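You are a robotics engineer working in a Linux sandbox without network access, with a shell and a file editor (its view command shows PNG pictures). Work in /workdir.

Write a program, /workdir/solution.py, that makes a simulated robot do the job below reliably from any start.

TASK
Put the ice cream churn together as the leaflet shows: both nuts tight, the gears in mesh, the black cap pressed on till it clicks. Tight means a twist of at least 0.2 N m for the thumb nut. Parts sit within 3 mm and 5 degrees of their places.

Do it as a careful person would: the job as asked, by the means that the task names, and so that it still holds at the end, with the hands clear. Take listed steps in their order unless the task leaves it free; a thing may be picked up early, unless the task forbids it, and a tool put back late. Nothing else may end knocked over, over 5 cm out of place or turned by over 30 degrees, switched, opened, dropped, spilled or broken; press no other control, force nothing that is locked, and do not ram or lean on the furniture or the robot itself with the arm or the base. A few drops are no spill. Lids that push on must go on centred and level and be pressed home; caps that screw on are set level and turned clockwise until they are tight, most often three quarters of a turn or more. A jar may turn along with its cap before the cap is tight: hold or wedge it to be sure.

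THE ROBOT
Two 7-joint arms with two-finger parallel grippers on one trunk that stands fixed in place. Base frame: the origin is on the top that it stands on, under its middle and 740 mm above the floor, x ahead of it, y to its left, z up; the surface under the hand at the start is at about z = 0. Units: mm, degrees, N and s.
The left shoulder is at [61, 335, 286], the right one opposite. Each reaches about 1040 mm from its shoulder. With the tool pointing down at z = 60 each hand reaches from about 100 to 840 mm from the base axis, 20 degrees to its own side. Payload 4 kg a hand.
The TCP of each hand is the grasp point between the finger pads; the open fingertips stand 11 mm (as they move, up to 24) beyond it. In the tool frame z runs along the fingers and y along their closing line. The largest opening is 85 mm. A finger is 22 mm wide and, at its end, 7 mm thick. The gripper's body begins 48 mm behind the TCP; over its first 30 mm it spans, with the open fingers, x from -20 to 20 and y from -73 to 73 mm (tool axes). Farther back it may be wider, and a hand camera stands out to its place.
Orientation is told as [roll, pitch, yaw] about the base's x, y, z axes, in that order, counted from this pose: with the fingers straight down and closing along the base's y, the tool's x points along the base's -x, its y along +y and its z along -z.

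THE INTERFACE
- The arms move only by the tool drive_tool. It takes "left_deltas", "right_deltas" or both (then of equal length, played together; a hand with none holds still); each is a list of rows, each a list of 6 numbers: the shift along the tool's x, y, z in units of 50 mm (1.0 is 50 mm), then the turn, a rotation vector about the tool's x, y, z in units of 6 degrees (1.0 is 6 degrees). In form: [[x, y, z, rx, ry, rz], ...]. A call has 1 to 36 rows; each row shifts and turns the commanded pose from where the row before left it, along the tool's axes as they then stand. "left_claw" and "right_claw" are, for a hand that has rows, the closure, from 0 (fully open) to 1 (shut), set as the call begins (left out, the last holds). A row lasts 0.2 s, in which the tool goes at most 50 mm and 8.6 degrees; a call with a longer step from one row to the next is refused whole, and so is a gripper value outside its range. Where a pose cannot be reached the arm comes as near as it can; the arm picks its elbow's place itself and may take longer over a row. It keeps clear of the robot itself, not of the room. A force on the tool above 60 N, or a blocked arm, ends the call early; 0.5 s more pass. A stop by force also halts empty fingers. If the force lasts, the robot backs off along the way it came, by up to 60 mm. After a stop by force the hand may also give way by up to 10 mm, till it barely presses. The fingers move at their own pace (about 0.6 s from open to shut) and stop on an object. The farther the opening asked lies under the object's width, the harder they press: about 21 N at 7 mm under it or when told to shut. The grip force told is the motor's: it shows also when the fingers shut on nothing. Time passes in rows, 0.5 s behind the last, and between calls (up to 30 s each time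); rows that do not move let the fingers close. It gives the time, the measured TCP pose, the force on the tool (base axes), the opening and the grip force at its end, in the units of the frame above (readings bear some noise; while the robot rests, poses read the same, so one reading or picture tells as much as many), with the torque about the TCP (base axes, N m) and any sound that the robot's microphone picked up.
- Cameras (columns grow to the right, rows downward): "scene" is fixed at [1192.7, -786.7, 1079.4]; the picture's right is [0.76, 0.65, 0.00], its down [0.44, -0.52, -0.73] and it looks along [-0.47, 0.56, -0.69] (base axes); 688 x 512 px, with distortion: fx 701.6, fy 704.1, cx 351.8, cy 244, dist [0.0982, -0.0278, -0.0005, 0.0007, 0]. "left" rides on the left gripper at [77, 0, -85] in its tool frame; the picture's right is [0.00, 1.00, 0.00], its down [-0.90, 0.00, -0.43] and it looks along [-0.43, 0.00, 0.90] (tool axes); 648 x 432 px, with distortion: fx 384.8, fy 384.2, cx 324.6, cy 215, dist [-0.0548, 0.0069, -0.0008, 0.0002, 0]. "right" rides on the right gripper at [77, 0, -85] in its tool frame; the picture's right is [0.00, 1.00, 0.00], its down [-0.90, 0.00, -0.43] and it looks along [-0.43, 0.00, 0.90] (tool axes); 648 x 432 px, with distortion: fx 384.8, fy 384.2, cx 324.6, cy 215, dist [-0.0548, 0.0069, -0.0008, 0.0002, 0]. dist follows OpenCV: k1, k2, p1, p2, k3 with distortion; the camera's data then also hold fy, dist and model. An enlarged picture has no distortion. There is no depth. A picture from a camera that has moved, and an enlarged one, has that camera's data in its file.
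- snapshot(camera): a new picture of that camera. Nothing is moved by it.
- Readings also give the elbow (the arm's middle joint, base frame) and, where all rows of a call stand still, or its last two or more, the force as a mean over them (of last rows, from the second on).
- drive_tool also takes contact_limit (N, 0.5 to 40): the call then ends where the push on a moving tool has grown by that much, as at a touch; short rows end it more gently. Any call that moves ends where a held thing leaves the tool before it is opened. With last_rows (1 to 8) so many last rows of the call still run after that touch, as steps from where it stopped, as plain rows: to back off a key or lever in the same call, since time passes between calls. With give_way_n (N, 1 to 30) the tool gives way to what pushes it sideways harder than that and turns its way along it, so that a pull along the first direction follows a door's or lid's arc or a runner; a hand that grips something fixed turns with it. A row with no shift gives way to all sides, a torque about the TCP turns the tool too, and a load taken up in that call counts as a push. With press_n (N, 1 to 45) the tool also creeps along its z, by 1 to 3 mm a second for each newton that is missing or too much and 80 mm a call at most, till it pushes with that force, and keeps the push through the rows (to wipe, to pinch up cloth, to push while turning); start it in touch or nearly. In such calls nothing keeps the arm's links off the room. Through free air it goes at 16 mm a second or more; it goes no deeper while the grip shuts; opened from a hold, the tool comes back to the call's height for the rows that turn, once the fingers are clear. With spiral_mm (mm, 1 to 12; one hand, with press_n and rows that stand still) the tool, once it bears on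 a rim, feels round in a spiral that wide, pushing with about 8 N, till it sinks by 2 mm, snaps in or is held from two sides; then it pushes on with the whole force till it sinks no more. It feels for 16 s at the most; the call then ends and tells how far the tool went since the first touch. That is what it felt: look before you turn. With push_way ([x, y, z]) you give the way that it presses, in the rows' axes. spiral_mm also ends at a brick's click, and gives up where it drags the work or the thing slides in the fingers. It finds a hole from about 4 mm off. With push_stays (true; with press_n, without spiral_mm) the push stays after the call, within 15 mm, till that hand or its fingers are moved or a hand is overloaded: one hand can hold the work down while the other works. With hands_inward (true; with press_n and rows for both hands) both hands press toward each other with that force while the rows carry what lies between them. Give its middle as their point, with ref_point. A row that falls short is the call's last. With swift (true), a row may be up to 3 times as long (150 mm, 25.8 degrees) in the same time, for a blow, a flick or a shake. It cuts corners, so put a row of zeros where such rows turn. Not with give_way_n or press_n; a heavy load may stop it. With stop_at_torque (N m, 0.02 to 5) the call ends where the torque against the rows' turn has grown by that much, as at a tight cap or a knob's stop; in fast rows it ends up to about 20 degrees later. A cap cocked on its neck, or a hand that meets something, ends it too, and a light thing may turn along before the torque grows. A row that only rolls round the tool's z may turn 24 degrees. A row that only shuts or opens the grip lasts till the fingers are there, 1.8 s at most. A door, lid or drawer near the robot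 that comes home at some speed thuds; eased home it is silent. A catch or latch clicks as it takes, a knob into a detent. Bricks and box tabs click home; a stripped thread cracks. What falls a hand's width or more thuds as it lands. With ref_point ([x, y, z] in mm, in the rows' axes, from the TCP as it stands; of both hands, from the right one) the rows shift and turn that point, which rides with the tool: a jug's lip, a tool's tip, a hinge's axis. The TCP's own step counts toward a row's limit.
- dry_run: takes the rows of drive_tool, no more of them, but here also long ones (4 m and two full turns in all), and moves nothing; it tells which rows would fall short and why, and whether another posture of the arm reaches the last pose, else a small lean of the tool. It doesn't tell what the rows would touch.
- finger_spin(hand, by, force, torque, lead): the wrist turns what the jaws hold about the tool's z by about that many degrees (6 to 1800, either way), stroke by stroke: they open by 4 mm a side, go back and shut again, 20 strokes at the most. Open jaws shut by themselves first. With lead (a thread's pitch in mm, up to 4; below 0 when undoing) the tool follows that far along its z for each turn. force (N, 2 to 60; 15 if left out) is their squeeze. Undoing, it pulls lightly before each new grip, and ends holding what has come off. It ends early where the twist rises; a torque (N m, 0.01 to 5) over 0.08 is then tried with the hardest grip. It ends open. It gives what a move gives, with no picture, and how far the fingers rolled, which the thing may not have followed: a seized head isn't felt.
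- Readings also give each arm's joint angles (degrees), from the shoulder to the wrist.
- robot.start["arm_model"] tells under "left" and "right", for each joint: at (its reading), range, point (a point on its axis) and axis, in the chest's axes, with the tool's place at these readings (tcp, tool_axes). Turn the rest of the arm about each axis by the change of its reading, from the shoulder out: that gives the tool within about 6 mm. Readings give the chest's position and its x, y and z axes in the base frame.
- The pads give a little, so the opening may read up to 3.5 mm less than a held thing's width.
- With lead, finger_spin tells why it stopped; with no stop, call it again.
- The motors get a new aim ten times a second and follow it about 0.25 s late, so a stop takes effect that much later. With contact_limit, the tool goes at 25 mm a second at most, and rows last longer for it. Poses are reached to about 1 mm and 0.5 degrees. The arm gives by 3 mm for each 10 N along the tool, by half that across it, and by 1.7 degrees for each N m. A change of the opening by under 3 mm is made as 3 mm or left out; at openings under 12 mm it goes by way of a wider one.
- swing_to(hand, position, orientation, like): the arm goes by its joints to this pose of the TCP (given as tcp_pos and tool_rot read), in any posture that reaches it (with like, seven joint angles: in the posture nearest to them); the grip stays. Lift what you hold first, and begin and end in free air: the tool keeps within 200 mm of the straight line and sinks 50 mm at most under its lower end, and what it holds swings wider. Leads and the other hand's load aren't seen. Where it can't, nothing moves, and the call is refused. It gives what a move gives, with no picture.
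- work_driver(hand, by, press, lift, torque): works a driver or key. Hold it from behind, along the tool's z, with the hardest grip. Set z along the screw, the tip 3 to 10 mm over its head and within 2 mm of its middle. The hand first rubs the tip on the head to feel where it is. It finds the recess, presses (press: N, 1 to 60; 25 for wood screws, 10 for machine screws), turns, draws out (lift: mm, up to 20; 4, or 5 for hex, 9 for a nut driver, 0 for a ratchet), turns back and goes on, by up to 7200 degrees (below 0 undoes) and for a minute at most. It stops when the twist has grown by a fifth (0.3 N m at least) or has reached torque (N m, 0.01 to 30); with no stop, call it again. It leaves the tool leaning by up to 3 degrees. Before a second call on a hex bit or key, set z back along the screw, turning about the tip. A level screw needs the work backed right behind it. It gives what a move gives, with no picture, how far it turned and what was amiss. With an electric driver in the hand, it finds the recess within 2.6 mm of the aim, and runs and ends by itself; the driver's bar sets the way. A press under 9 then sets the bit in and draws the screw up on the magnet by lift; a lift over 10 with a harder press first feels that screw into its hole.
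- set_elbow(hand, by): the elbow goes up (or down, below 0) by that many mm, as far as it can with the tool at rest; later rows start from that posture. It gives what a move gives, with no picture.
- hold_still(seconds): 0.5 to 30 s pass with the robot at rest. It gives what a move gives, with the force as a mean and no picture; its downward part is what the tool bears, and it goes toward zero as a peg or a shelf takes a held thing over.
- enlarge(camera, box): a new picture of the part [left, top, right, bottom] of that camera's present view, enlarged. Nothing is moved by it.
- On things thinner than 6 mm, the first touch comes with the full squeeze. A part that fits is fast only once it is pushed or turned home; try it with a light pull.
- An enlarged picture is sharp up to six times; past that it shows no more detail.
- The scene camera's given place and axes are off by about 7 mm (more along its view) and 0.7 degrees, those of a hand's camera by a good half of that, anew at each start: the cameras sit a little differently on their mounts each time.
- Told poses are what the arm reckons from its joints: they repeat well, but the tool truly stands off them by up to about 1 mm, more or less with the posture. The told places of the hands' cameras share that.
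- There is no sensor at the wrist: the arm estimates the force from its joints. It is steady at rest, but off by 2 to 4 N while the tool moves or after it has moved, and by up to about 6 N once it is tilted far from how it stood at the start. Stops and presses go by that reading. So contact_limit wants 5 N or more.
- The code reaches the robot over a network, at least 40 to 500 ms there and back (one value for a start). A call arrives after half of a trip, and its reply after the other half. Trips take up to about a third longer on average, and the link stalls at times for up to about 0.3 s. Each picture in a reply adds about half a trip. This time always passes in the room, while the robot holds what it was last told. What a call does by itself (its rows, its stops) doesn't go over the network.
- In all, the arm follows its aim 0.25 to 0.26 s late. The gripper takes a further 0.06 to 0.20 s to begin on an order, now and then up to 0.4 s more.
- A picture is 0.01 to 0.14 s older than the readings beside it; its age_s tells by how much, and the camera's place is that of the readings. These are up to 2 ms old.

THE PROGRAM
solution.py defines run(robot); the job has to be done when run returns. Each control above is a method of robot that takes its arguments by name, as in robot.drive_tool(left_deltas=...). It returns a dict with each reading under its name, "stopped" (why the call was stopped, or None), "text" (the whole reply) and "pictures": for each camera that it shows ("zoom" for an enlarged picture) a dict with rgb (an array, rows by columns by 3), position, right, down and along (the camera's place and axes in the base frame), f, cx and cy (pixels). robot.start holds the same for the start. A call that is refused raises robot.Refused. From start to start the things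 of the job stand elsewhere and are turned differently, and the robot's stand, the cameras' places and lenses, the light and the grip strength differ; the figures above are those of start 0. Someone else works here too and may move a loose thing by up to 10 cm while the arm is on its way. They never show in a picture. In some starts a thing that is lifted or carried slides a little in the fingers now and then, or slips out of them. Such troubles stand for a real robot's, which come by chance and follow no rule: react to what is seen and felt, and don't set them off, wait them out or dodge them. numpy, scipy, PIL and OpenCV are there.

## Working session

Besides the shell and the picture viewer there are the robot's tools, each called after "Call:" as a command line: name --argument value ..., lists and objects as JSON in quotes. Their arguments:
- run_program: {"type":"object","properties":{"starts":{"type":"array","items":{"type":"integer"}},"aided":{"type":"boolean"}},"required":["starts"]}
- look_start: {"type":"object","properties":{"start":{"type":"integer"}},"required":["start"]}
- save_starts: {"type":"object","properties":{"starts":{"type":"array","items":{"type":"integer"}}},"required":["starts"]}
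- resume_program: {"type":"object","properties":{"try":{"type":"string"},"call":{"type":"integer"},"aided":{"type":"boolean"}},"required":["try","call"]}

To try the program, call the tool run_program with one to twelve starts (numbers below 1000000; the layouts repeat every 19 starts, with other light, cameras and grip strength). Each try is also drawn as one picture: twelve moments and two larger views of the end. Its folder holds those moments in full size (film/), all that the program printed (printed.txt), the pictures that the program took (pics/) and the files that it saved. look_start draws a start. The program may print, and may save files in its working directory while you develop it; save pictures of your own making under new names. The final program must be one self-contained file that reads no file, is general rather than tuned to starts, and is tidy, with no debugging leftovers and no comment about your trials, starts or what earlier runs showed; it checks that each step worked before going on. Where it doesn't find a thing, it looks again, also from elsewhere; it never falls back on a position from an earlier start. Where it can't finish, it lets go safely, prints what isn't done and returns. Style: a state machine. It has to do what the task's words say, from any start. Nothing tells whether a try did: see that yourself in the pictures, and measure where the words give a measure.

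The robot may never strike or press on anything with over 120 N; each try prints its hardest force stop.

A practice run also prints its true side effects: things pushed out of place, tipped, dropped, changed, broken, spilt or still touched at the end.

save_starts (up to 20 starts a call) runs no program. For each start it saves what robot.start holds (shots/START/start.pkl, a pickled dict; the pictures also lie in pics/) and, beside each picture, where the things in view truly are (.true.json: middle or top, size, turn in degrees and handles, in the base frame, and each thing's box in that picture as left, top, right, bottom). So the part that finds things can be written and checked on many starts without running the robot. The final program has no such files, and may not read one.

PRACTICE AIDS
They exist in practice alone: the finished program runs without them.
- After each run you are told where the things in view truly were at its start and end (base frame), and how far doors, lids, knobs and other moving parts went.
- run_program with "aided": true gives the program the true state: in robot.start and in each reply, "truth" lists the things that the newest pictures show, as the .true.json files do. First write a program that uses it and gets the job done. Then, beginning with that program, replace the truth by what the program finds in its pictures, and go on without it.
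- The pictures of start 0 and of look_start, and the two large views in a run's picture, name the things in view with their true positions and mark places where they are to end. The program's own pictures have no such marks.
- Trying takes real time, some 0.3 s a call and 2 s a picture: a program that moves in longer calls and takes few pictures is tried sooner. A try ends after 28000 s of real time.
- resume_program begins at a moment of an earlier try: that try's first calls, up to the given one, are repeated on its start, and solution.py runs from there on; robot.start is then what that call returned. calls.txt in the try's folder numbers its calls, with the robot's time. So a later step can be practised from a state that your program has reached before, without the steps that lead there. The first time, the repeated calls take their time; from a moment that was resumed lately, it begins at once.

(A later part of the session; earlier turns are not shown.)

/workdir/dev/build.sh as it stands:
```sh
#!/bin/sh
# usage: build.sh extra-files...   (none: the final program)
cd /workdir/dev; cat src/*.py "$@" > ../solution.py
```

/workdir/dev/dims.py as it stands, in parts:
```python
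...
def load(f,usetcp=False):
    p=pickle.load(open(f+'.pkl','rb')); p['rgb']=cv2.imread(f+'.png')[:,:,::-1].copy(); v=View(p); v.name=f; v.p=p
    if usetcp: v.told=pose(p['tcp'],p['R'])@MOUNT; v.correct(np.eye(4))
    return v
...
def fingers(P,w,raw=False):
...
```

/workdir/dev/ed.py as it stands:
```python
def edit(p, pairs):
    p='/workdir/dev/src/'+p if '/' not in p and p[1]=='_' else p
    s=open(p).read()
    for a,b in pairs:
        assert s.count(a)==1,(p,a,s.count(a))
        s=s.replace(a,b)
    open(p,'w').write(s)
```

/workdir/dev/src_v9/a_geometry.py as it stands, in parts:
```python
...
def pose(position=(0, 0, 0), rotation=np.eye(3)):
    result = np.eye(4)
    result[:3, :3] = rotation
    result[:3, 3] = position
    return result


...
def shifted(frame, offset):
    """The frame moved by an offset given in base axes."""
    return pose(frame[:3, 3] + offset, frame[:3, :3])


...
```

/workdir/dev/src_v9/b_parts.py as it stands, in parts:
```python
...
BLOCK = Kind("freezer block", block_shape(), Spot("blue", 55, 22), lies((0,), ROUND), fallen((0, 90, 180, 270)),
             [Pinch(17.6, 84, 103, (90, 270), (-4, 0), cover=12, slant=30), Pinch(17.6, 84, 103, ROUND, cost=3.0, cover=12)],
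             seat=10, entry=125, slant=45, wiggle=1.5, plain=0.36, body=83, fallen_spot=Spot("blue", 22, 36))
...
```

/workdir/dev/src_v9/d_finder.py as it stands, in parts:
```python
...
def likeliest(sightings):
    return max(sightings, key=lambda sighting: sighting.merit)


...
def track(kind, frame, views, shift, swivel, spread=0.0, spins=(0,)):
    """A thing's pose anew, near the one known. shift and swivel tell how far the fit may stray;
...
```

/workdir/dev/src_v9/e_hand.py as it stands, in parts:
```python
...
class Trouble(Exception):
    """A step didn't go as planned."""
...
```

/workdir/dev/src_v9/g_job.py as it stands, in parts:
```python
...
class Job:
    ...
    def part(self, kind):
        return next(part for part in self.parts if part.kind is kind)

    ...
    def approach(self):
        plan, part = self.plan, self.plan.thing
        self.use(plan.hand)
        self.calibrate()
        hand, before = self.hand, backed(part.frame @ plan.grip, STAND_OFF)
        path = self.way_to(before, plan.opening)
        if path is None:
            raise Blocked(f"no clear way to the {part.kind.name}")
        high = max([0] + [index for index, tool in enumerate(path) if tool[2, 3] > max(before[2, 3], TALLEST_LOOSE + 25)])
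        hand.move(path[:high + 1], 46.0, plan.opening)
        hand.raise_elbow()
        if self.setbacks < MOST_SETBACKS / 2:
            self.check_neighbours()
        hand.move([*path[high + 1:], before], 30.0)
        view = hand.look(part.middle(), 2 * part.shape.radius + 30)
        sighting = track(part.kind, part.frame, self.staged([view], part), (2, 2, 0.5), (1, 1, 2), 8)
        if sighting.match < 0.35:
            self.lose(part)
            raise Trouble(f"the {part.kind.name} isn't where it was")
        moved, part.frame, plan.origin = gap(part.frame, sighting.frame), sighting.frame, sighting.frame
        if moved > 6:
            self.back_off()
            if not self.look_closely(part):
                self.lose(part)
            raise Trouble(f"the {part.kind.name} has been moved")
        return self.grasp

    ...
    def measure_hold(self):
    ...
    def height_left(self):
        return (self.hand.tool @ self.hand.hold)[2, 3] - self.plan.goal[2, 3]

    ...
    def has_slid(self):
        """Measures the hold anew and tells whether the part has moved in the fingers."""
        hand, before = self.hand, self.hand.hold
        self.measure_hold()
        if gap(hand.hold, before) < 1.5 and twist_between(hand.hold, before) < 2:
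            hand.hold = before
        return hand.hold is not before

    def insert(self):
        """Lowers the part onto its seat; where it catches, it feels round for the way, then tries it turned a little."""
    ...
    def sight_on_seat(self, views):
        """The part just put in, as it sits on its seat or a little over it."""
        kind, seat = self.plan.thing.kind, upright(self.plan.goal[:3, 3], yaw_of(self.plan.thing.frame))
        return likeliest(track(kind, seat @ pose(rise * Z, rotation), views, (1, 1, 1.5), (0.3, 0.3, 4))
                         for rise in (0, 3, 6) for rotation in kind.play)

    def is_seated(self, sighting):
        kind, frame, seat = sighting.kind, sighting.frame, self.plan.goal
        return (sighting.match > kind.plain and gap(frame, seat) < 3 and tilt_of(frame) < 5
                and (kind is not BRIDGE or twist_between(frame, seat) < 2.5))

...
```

```bash
cd /workdir/dev; cat > /tmp/e.py <<'EOF'
import sys; sys.path.insert(0,'/workdir/dev')
from ed import edit
edit('g_job.py',[('''        """Measures the hold anew and tells whether the part has moved in the fingers."""
        hand, before = self.hand, self.hand.hold
        self.measure_hold()
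''','''        """Measures the hold anew and tells whether the part has moved in the fingers.
        A block down in its slot shows too little to tell its tilt, so only the shift of its knob counts."""
        hand, before = self.hand, self.hand.hold
        sunk = hand.load.kind is BLOCK and self.height_left() < 50
        self.measure_hold()
        if sunk:
            hand.hold = shifted(before, (hand.hold - before)[:3] @ (0, 0, BLOCK.body + 12, 1))
'''),
('''        """The part just put in, as it sits on its seat or a little over it."""
''','''        """The part just put in, as it sits on its seat or, if that fits plainly better, a little over it."""
'''),
('''        return likeliest(track(kind, seat @ pose(rise * Z, rotation), views, (1, 1, 1.5), (0.3, 0.3, 4))
                         for rise in (0, 3, 6) for rotation in kind.play)
''','''        sightings = [track(kind, seat @ pose(rise * Z, rotation), views, (1, 1, 1.5), (0.3, 0.3, 4))
                     for rise in (0, 3, 6) for rotation in kind.play]
        best = likeliest(sightings)
        return likeliest([other for other in sightings if self.is_seated(other) and other.match > best.match - 0.03] or [best])
'''),
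('''            raise Trouble(f"the {part.kind.name} has been moved")
        return self.grasp''','''            raise Trouble(f"the {part.kind.name} lies {moved:.0f} mm from where it was seen")
        return self.grasp''')])
EOF
python3 /tmp/e.py; sed -n 1,75p src/a_geometry.py; cat src/f_room.py
```

```text
"""Assembles the ice cream churn as its leaflet shows. Units: mm, degrees, N."""
import collections
import contextlib
import functools
import itertools
import math

import cv2
import numpy as np
from scipy.spatial import cKDTree
from scipy.spatial.transform import Rotation

# ---------------------------------------------------------------- geometry

X, Y, Z = np.eye(3)


def unit(v):
    v = np.asarray(v, float)
    return v / max(np.linalg.norm(v), 1e-12)


def turn(axis, degrees):
    return cv2.Rodrigues(unit(axis) * np.radians(degrees))[0]


def turn_vector(rotation):
    """The rotation vector of a rotation matrix, in degrees."""
    return Rotation.from_matrix(rotation).as_rotvec(degrees=True)


def angle_between(a, b):
    return float(np.degrees(np.arccos(np.clip(unit(a) @ unit(b), -1, 1))))


def turn_onto(a, b):
    """The smallest rotation that takes direction a to direction b."""
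    axis = np.cross(a, b)
    if np.linalg.norm(axis) < 1e-9:
        axis = np.cross(a, X if abs(unit(a)[0]) < 0.9 else Y)
    return turn(axis, angle_between(a, b))


def pose(position=(0, 0, 0), rotation=np.eye(3)):
    result = np.eye(4)
    result[:3, :3] = rotation
    result[:3, 3] = position
    return result


def upright(position, yaw=0.0):
    return pose(position, turn(Z, yaw))


def inverse(frame):
    return pose(-frame[:3, :3].T @ frame[:3, 3], frame[:3, :3].T)


def transform(frame, points):
    return np.asarray(points, float) @ frame[:3, :3].T + frame[:3, 3]


def shifted(frame, offset):
    """The frame moved by an offset given in base axes."""
    return pose(frame[:3, 3] + offset, frame[:3, :3])


def spun(frame, degrees):
    """The frame turned about its own z axis."""
    return frame @ upright((0, 0, 0), degrees)


def yaw_of(frame):
    return float(np.degrees(np.arctan2(frame[1, 0], frame[0, 0])))



# ---------------------------------------------------------------- planning round what is known to stand in the room

SAFE_GAP = 22.0
TALLEST_LOOSE = 135.0
STAND_OFF, LIFT = 45.0, 35.0


def backed(tool, distance):
    return tool @ pose((0, 0, -distance))


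def raised(frame, height):
    return shifted(frame, (0, 0, height))


def crowding(clearance):
    return 6.0 / max(clearance, 0.5)


class Plan:
    """A hand takes a thing by a grip (the tool in the thing's frame) and brings it to a goal."""

    def __init__(self, hand, thing, grip, width, opening, goal, final):
        self.hand, self.thing, self.grip, self.width, self.opening = hand, thing, grip, width, opening
        self.origin, self.goal, self.final = thing.frame, goal, final
        self.hold = inverse(grip)  # the hold for which the goal was chosen
        self.failures = 0

    def lift(self):
        """How far the thing is lifted at first; a toppled one needs room to swing down between the pads."""
        return LIFT + 1.4 * self.thing.shape.radius * self.thing.kind.has_toppled(self.origin)

    def hover(self):
        """The thing's pose over the goal."""
        return raised(self.goal, self.thing.kind.hover if self.final else LIFT)

    def shun(self):
        """Makes grips like this one dearer from now on."""
        self.hand.shunned.append(self.origin @ self.grip)


class Room:
    """The ground and the given things, as obstacles."""

    def __init__(self, things, board):
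        self.things = [thing for thing in things if thing.frame is not None]
        self.board = board
        self.cloud = np.vstack([(0, 0, -1000), *(transform(thing.frame, thing.shape.cloud) for thing in self.things)])
        self.tree = cKDTree(self.cloud)
        self._patches = {}

    def heights(self, points):
        """How far points are above the board or, beside it, above the table."""
        if self.board is None:
            return points[..., 2]
        local = transform(inverse(self.board), points)
        return points[..., 2] - BOARD_TOP * np.all(np.abs(local[..., :2] - BOARD_MIDDLE) < BOARD_HALF, axis=-1)

    def bears(self, shape, frame):
        """Whether a part in this pose would rest on the ground or on some thing."""
        points = transform(frame, shape.cloud)
        return self.heights(points).min() < 13 or self.tree.query(points)[0].min() < 4

    def ground_gap(self, tools, opening):
        corners = gripper_corners(round(opening))
        return self.heights(corners @ np.swapaxes(tools[..., :3, :3], -1, -2) + tools[..., None, :3, 3]).min(-1)

    def hand_gap(self, hand, tool, opening, most=SAFE_GAP + 3):
        """How near the hand and the forearm come to any thing."""
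        cell = tuple(np.round(tool[:3, 3] / 40))
        if cell not in self._patches:
            near = np.linalg.norm(self.cloud - np.multiply(cell, 40), axis=1) < 245
            self._patches[cell] = self.cloud[near & (self.cloud[:, 2] > cell[2] * 40 - 90)].astype(np.float32)
        wrist = backed(tool, WRIST)[:3, 3]
        arm = np.vstack([np.linspace(backed(tool, 150)[:3, 3], wrist, 5), np.linspace(wrist, hand.posture(tool)[3], 7)])
        most = min(most, self.tree.query(arm, distance_upper_bound=55 + most)[0].min() - 55)
        return gripper_gap(transform(inverse(tool), self._patches[cell]), opening, most)

    def free_gap(self, hand, tool, opening, cargo=NO_CARGO):
        """How near the hand or its cargo comes to any thing or to the ground."""
        points = transform(tool, cargo)
        return min(self.hand_gap(hand, tool, opening), self.ground_gap(tool, opening), self.heights(points).min(initial=30),
                   self.tree.query(points, distance_upper_bound=30)[0].min(initial=30))

    def route(self, hand, start, goal, opening, cargo=NO_CARGO):
        """A clear path for the tool: straight if it may be, else up, across and down. None if there is none."""
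        first, last = attitude(start), attitude(goal)
        ends = [self.free_gap(hand, end, opening, cargo) for end in (start, goal)]
        hanging = np.vstack([cargo, (0, 0, fingertip(opening))])
        turns = sorted((wrap(last[3] - first[3]) + whole for whole in (0, 360, -360)), key=abs)
        for level, yaw in itertools.product((0, *range(120, 440, 25)), turns):
            last[3] = first[3] + yaw
            up, down = (self._column(hand, end, level) for end in (start, goal))
            low, high = up[-1][:3, 3], down[-1][:3, 3]
            count = int(max(np.linalg.norm(high - low) / 25, np.abs(last - first).max() / 12)) + 2
            crossing = [tool_at(low + (high - low) * s, first + (last - first) * s) for s in np.linspace(0, 1, count)]
            if level:
                crossing[1:-1] = [self._within_reach(hand, tool) for tool in crossing[1:-1]]
            path = [*up, *crossing[1:-1], *down[::-1]]
            far = [tool for tool in crossing if min(level_gap(tool, start), level_gap(tool, goal)) > 60]
            if not self._playable(hand, path) or any(transform(tool, hanging)[:, 2].min() < TALLEST_LOOSE for tool in far):
                continue
            checks = [(tool, min(SAFE_GAP, ends[0] - 2 + 0.3 * gap(tool, start), ends[1] - 2 + 0.3 * gap(tool, goal)))
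                      for tool in crossing]
            checks += [(tool, min(end, 8) - 2) for column, end in zip((up, down), ends) for tool in column[1:]]
            if all(self.free_gap(hand, tool, opening, cargo) >= need for tool, need in checks[::3] + checks[1::3] + checks[2::3]):
                return path[1:]
        return None

    def _column(self, hand, tool, level):
        """Poses from the tool's up to a level: straight up as far as the arm reaches."""
        rise, span = max(level - tool[2, 3], 0), hand.posture(tool)[0]
        heights = np.linspace(0, rise, int(np.ceil(rise / 25)) + 1)[1:]
        return [tool, *(self._within_reach(hand, raised(tool, height), max(span, 715)) for height in heights)]

    @staticmethod
    def _within_reach(hand, tool, span=715):
        reach = backed(tool, WRIST)[:3, 3] - hand.shoulder
        flat = np.linalg.norm(reach[:2])
        allowed = np.sqrt(np.clip(flat ** 2, 300 ** 2 - reach[2] ** 2, max(span ** 2 - reach[2] ** 2, 0)))
        return shifted(tool, reach * (1, 1, 0) * (allowed / flat - 1))

    @staticmethod
    def _playable(hand, path):
        span, bend, roll, _ = hand.posture(np.array(path))
        roll = np.unwrap(np.append(hand.roll if path[0] is hand.tool else roll[0], roll), period=360)[1:]
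        return (span.max() < max(728, span[0] + 1) and bend.max() < max(114, bend[0] + 1) and bend.min() > min(10, bend[0] - 1)
                and np.abs(roll).max() < max(170, abs(roll[0]) + 5) and abs(roll[-1]) < 175)

    def nearby(self, hand):
        """The present pose of the tool and those round it to which the way is clear, the near ones first."""
        tools, cargo = [hand.tool], hand.cargo()
        for distance, lift, angle in itertools.product((35, 70, 105), (5, 40), range(0, 360, 45)):
            tool = shifted(hand.tool, distance * heading(angle) + lift * Z)
            if np.isfinite(hand.strain(tool)) and all(self.free_gap(hand, blend(hand.tool, tool, share), hand.width, cargo) > 8
                                                      for share in np.linspace(0, 1, distance // 17 + 1)[1:]):
                tools.append(tool)
        return tools

    def in_sight(self, eye, target, radius):
        """Whether no thing stands between an eye and a ball round the target."""
        length = np.linalg.norm(eye - target)
        steps = np.arange(radius + 6, length, 8.0)
        distances = self.tree.query(target + np.outer(steps, unit(eye - target)), distance_upper_bound=30)[0]
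        return bool(np.all(distances > np.minimum(radius * 0.7, 20) * (1 - steps / length) + 2))

    def viewpoints(self, hand, target, radius, unlike=()):
        """Poses of the tool, best first, from which the camera sees the target along a way unlike the given ones."""
        outward = unit((target - hand.shoulder) * (1, 1, 0))
        yaw = attitude(hand.tool)[3]
        tools, sights = [], []
        for lean, turned in itertools.product((0, 20, 40, -15), range(0, 360, 30)):
            rotation = tool_at(target, np.append(np.cross(outward, Z) * lean, yaw + turned))[:3, :3]
            for ahead, aside, distance in itertools.product((0.1, 0.4), (-0.4, 0, 0.4), (250, 310, 390)):
                sights.append(rotation @ unit((-ahead, aside, 1)))
                tools.append(pose(target - sights[-1] * (distance + radius) - rotation @ CAMERA_MOUNT[:3, 3], rotation))
        tools, sights = np.array(tools), np.array(sights)
        costs = (2 * hand.strain(tools) + np.abs(hand.posture(tools)[2] - hand.roll) / 90 + 3 * (1 + tools[:, 2, 2])
                 + np.linalg.norm(tools[:, :3, 3] - hand.tool[:3, 3], axis=1) / 250
                 + np.linalg.norm(tools[:, :3, 3] - target, axis=1) / 100 + 20 * (sights[:, 2] + np.cos(0.4)) ** 2)
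        for way in unlike:
            costs += np.maximum(35 - np.degrees(np.arccos(np.clip(sights @ unit(way), -1, 1))), 0) / 4
        costs[tools[:, 2, 3] < 220] = np.inf
        hidden_ones = []
        for tool in tools[np.argsort(costs)[:min(np.isfinite(costs).sum(), 150)]]:
            if self.hand_gap(hand, tool, FULL_OPENING) > SAFE_GAP:
                if self.in_sight(transform(tool, CAMERA_MOUNT[:3, 3]), target, radius):
                    yield tool
                else:
                    hidden_ones.append(tool)
        yield from hidden_ones[:3]

    def free_spots(self, hands, radius, count=3):
        """Open places on the board, handy for all these hands, to set a part down."""
        spots = transform(self.board, grid((360, 20), (110, 20), (0, 1)) + (*BOARD_MIDDLE, 0))
        spots[:, 2] = BOARD_TOP
        low = self.tree.query(spots + (0, 0, 15))[0]
        high = self.tree.query(spots + (0, 0, 110))[0]
        distances = np.array([np.linalg.norm((spots - hand.shoulder)[:, :2], axis=1) for hand in hands])
        scores = (np.minimum(low - radius, 60) + np.minimum(high, 170) / 2
                  - np.abs(distances - 520).max(0) / 4 - np.maximum(distances.max(0) - 640, 0))
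        return peaks(spots, np.where(low > min(radius, 0.4 * radius + 20) + 12, scores, -np.inf), count, 70)

    def _picks(self, hand, thing, final):
        """Grips that this hand can reach without touching the ground, the cheapest first."""
        grips, widths, slants, sides, costs = thing.kind.grips()
        tools = thing.frame @ grips
        keep = tools[:, 2, 2] < (-0.2 if thing.kind.has_toppled(thing.frame) else -0.45)
        if final:
            keep &= (slants <= thing.kind.slant) & ((sides == 0) | (thing.kind.slant > 0))
            costs = costs + slants / 20
        grips, widths, costs, tools = grips[keep], widths[keep], costs[keep], tools[keep]
        costs = costs + hand.strain(tools) + hand.strain(backed(tools, STAND_OFF)) + 3 * (1 + tools[:, 2, 2])
        costs += np.abs(hand.posture(tools)[2] - hand.roll) / 400
        toward_camera = np.einsum("ni,ni->n", thing.shape.middle - grips[:, :3, 3], grips[:, :3, 0])
        costs += np.maximum(-25 - toward_camera, 0) / 12
        settle = self.heights(transform(thing.frame, thing.shape.cloud)).min()
        for width in np.unique(widths):
            rows = np.flatnonzero((widths == width) & np.isfinite(costs))
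            above = self.ground_gap(tools[rows], width) - (settle if settle < 3 else 0)
            costs[rows] += np.where(above > 0.6, np.maximum(2.5 - above, 0) * 0.6, np.inf)
        order = np.argsort(costs)[:np.isfinite(costs).sum()]
        return zip(costs[order], grips[order], widths[order])

    def _headroom(self, shape, frames):
        """For poses of a part on its side: the room, up to 80 mm, for a hand that leans toward its top."""
        axes = frames[:, None, :3, 2]
        tops = frames[:, None, :3, 3] + axes * shape.vertices[:, 2].max()
        places = tops + (axes + Z) * np.array([60, 110, 160])[:, None]
        return np.minimum(self.tree.query(places, distance_upper_bound=80)[0].min(1), 80)

    def rests(self, hand, thing, grip, width, spots):
        """Poses on the board in which the thing is easier to take than now, with their costs."""
        closing, goals, costs = grip[:3, 1], [], []
        rests = [(turn(closing, sign * tilt), 4.0 if tilt > 45 else 0.0, 0.03 * (tilt % 90))
                 for tilt in thing.kind.rests for sign in (1, -1)[:1 + (tilt > 0)]
                 if tilt < 45 or tilt < tilt_of(thing.frame) - 30]
        lie, axis = thing.frame[:3, :3], thing.frame[:3, 2]
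        if tilt_of(thing.frame) > 40:
            rests.append((turn_onto(axis, axis * (1, 1, 0)) @ lie if thing.kind.body else lie, 12.0, 0.0))
        for rotation, unfinished, wobble in rests:
            if (rotation @ grip[:3, :3])[2, 2] > -0.45:
                continue
            foot = (thing.shape.vertices @ rotation[2]).min()
            drop = max(1.2 - (transform(grip, gripper_corners(round(width))) @ rotation[2]).min() + foot, 0)
            if drop > 3:
                continue
            middle = rotation @ thing.shape.middle
            lying = pose((-middle[0], -middle[1], drop - foot), rotation)
            for rank, spot in enumerate(spots):
                placed = np.array([upright(spot, yaw) @ lying for yaw in range(0, 360, 30)])
                away = np.maximum(placed[:, :3, 2] @ unit((spot - hand.shoulder) * (1, 1, 0)), 0)
                cramped = 1 - self._headroom(thing.shape, placed) / 80 if unfinished else 0
                goals.append(placed)
                costs.append(unfinished + wobble + 0.6 * drop + 0.3 * rank + 8 * away + 12 * cramped
                             + 3 * (1 + (rotation @ grip[:3, :3])[2, 2]))
        return (np.concatenate(goals), np.concatenate(costs)) if goals else (np.zeros((0, 4, 4)), np.zeros(0))

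    def best_goal(self, hand, kind, grip, width, goals, costs, final, most=np.inf, roll=None):
        """Of the goals for a held part, the cheapest at which there is room to let go of it: (cost, goal) or None."""
        tools = goals @ grip
        above = tools.copy()
        above[:, 2, 3] += kind.hover if final else LIFT
        costs = costs + hand.strain(tools) + hand.strain(above)
        costs += np.abs(hand.posture(tools)[2] - (hand.roll if roll is None else roll)) / 400
        best = None
        for index in np.argsort(costs)[:12]:
            if costs[index] >= most:
                break
            clearance = self.hand_gap(hand, tools[index], min(width + 6, FULL_OPENING), 12)
            if not final:
                points = transform(goals[index], kind.shape.sparse)
                clearance = min(clearance, self.tree.query(points, distance_upper_bound=18)[0].min() - 6)
            if clearance > 1.0 and costs[index] + crowding(clearance) - crowding(12) < most:
                most = costs[index] + crowding(clearance) - crowding(12)
                best = most, goals[index]
        return best

    def plan(self, hand, thing, seats, least=np.inf, taker=None):
        """The best way for a hand to bring a thing to one of the seats or, given a taker, to a pose on the board
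        that is easier for that hand. Returns (cost, plan), or None if there is no way that costs less than least."""
        final = taker is None
        spots = [] if final else self.free_spots((hand, taker), thing.shape.radius)
        patience = (600 if least > 6 else 60) if final else 5000
        best = None
        for count, (cost, grip, width) in enumerate(self._picks(hand, thing, final)):
            if cost >= least or count > patience:
                break
            tool = thing.frame @ grip
            goals, costs = (seats, np.zeros(len(seats))) if final else self.rests(hand, thing, grip, width, spots)
            if not len(goals) or cost + costs.min() >= least:
                continue
            for spare in (22, 14, 8):
                opening = min(width + spare, FULL_OPENING)
                clearance = self.hand_gap(hand, tool, opening, 12)
                if clearance > 4:
                    break
            cost += crowding(clearance) - crowding(12) + (22 - spare) / 20
            if clearance < 1.0 or cost + costs.min() >= least or self.ground_gap(tool, opening) < -2:
                continue
            found = self.best_goal(hand, thing.kind, grip, width, goals, costs, final, least - cost, hand.posture(tool)[2])
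            if found and thing.kind.can_pinch(grip, width) and all(
                    self.hand_gap(hand, backed(tool, back), opening, 3) > 1 for back in (20, 45)):
                least = cost + found[0]
                best = least, Plan(hand, thing, grip, width, opening, found[1], final)
                patience = min(patience, count + (40 if final else 1500))
        return best

    def drags(self, hand, thing):
        """Strokes by which the shut fingertips, set on a thing, draw it into the open: (merit, first pose, last pose)."""
        cloud = transform(thing.frame, thing.shape.cloud)
        hand_place = thing.middle() + thing.frame[:3, 2] * (thing.shape.radius + 70) + 90 * Z
        for way, length in itertools.product(map(heading, range(0, 360, 30)), (60, 110)):
            gaps = [self.tree.query(cloud + way * step)[0].min() for step in range(0, length + 1, 10)]
            if min(gaps) < min(gaps[0], 6) - 2 or gaps[-1] < 6:
                continue
            room = min(gaps[-1], 30) + min(self.tree.query(hand_place + way * length)[0], 120) / 2
            for ahead, lean, yaw in itertools.product((0, 0.3), (0, 20), range(0, 360, 45)):
                spot = thing.middle() + way * ahead * thing.shape.radius
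                spot[2] = cloud[np.linalg.norm((cloud - spot)[:, :2], axis=1) < 9, 2].max(initial=0)
                first = backed(tool_at(spot, np.append(np.cross(Z, way) * lean, yaw)), fingertip(0))
                stroke = np.array([shifted(first, way * step) for step in np.linspace(0, length, 5)])
                merit = room - 10 * hand.strain(stroke).max() - 20 * ahead - lean / 4
                if merit > -np.inf and self.heights(spot) > 3 and all(self.hand_gap(hand, tool, 0) > 6 for tool in stroke):
                    yield merit, stroke[0], stroke[-1]


class Coverage:
    """How much each place on the table is still worth a look, and from where to look next."""

    def __init__(self):
        self.places = grid((TABLE_HALF[0], 30), (TABLE_HALF[1], 30), (0, 1)) + (*TABLE_MIDDLE, 25)
        self.unseen = np.ones(len(self.places))
        self.used = set()

    def best_view(self, hands, active, board, near=None):
        """The hand and the pose of its tool, high over everything, that shows the most that is worth seeing."""
        if board is None:
            outside = np.linalg.norm(np.maximum(np.abs(self.places[:, :2] - (500, 0)) - 200, 0), axis=1)
        else:
            outside = off_board(board, self.places, 40)
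        worth = self.unseen * (0.03 + np.exp(-outside / 50))
        if near is not None:
            worth *= 0.1 + np.exp(-(np.linalg.norm((self.places - near)[:, :2], axis=1) / 200) ** 2)
        options = []
        for hand, x, y, yaw in itertools.product(hands, (300, 420, 540, 640), (-100, 60, 220, 380, 540), range(0, 360, 45)):
            tool = tool_at((x, hand.sign * y, 380), np.array([0, 0, 0, yaw]))
            if (hand.side, x, y, yaw) not in self.used and np.isfinite(hand.strain(tool)):
                gain = worth @ self._quality(hand.camera(tool))
                options.append((gain * (1 if hand is active else 0.6), (hand.side, x, y, yaw), hand, tool))
        _, key, hand, tool = max(options, key=lambda option: option[0])
        self.used.add(key)
        return hand, tool

    def _quality(self, camera):
        """How well each place shows, with the shut fingers at the bottom of the picture."""
        pixels = camera.project(self.places)
        behind_fingers = pixels[:, 1] - 250 > 1.2 * np.maximum(np.abs(pixels[:, 0] - 324) - 45, 0)
        steepness = (camera.eye[2] - self.places[:, 2]) / np.linalg.norm(camera.eye - self.places, axis=1)
        return (camera.inside(pixels, 25) & ~behind_fingers) * steepness ** 2

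    def note(self, view):
        hidden_places = view.blocked(self.places)
        self.unseen *= 1 - self._quality(view) * np.where(hidden_places, 0.3, 0.9)
```

```bash
cd /workdir/dev; rm -rf src_v10; cp -r src src_v10; ./build.sh; cd ..; python3 - <<'EOF'
import ast,re,builtins
src=open('solution.py').read(); t=ast.parse(src)
print(len(src.splitlines()),'lines; longest',max(map(len,src.splitlines())))
print('suspicious:',[l for l in src.splitlines() if re.search(r'\bopen\(|pickle|json|truth|imwrite|\bstart \d|trial|debug|TODO|sleep',l)])
names=[n.id for n in ast.walk(t) if isinstance(n,ast.Name) and isinstance(n.ctx,ast.Load)]+[n.attr for n in ast.walk(t) if isinstance(n,ast.Attribute) and isinstance(n.ctx,ast.Load)]
defs=[n.name for n in ast.walk(t) if isinstance(n,(ast.FunctionDef,ast.ClassDef))]+[x.id for n in t.body if isinstance(n,ast.Assign) for tg in n.targets for x in ast.walk(tg) if isinstance(x,ast.Name)]
print('unused:',[d for d in defs if d not in names and not d.startswith('__')])
stored={n.attr for n in ast.walk(t) if isinstance(n,ast.Attribute) and isinstance(n.ctx,ast.Store)}
print('attrs never read:',stored-set(names))
EOF
python3 -c "import solution" && echo imports; grep -n "#" solution.py | cut -c1-170
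```

```text
2288 lines; longest 136
suspicious: []
unused: []
attrs never read: set()
imports
13:# ---------------------------------------------------------------- geometry
241:# ---------------------------------------------------------------- the gripper and the kit
248:SMALL = 40.0  # parts of less than this radius need a close look
471:# The patch by which a part is first made out in a picture.
482:        self.usual, self.unusual = usual, unusual  # the ways in which it may lie
483:        self.seat, self.entry = seat, entry  # its foot when home, and when it first meets what takes it
484:        self.slant = slant  # how far the tool may lean from its axis while it is put in
485:        self.rests = rests  # tilts at which it may be set down to be taken anew
486:        self.push, self.wiggle = push, wiggle  # the force that seats it, and a turn to try where it catches
487:        self.slack = slack  # how far over its seat it may rest before it is pressed or screwed home
488:        self.hover = entry - seat + 15  # how far over its seat it is carried
489:        self.play = play  # turns about its foot that it may have taken on its seat
490:        self.plain = plain  # the share of its edges that a picture must bear out there
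491:        self.twins = twins  # poses, in its own frame, in which it looks nearly the same
492:        self.body = body  # of a tall part, the length that looks alike from both ends
493:        self.mouth = mouth  # a dark opening: its frame, with z pointing inward, and its inner and outer radius
557:        self.felt_at = None  # the seat on which it was felt to go home, till it is taken again
562:# ---------------------------------------------------------------- pictures and edge fitting
822:# ---------------------------------------------------------------- finding things in pictures
997:# ---------------------------------------------------------------- arms
1033:        self.mount, self.calibrated = CAMERA_MOUNT, False  # how the camera truly sits on the tool
1035:        self.load = None  # the thing in the fingers
1036:        self.hold = None  # its pose in the tool frame
1037:        self.shunned = []  # poses of the tool that have given trouble
1208:# ---------------------------------------------------------------- planning round what is known to stand in the room
1233:        self.hold = inverse(grip)  # the hold for which the goal was chosen
1554:# ---------------------------------------------------------------- the job
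1561:# A thing to measure: the point and span to look at, and how far off it may be in place, in turn and in spin.
1579:        self.hand = self.hands[0]  # the one at work; the other waits at the side
1584:        self.must_look, self.last_seen = True, None  # whether a survey is due, and where a lost thing was
1585:        self.setbacks = self.regrasps = 0  # since a part last went home
1605:    # ---- what is known
1675:    # ---- moving about
1737:    # ---- finding
1849:    # ---- states: finding and planning
1950:    # ---- states: taking a part
2044:    # ---- states: putting a part in
2223:    # ---- states: setbacks and endings
```

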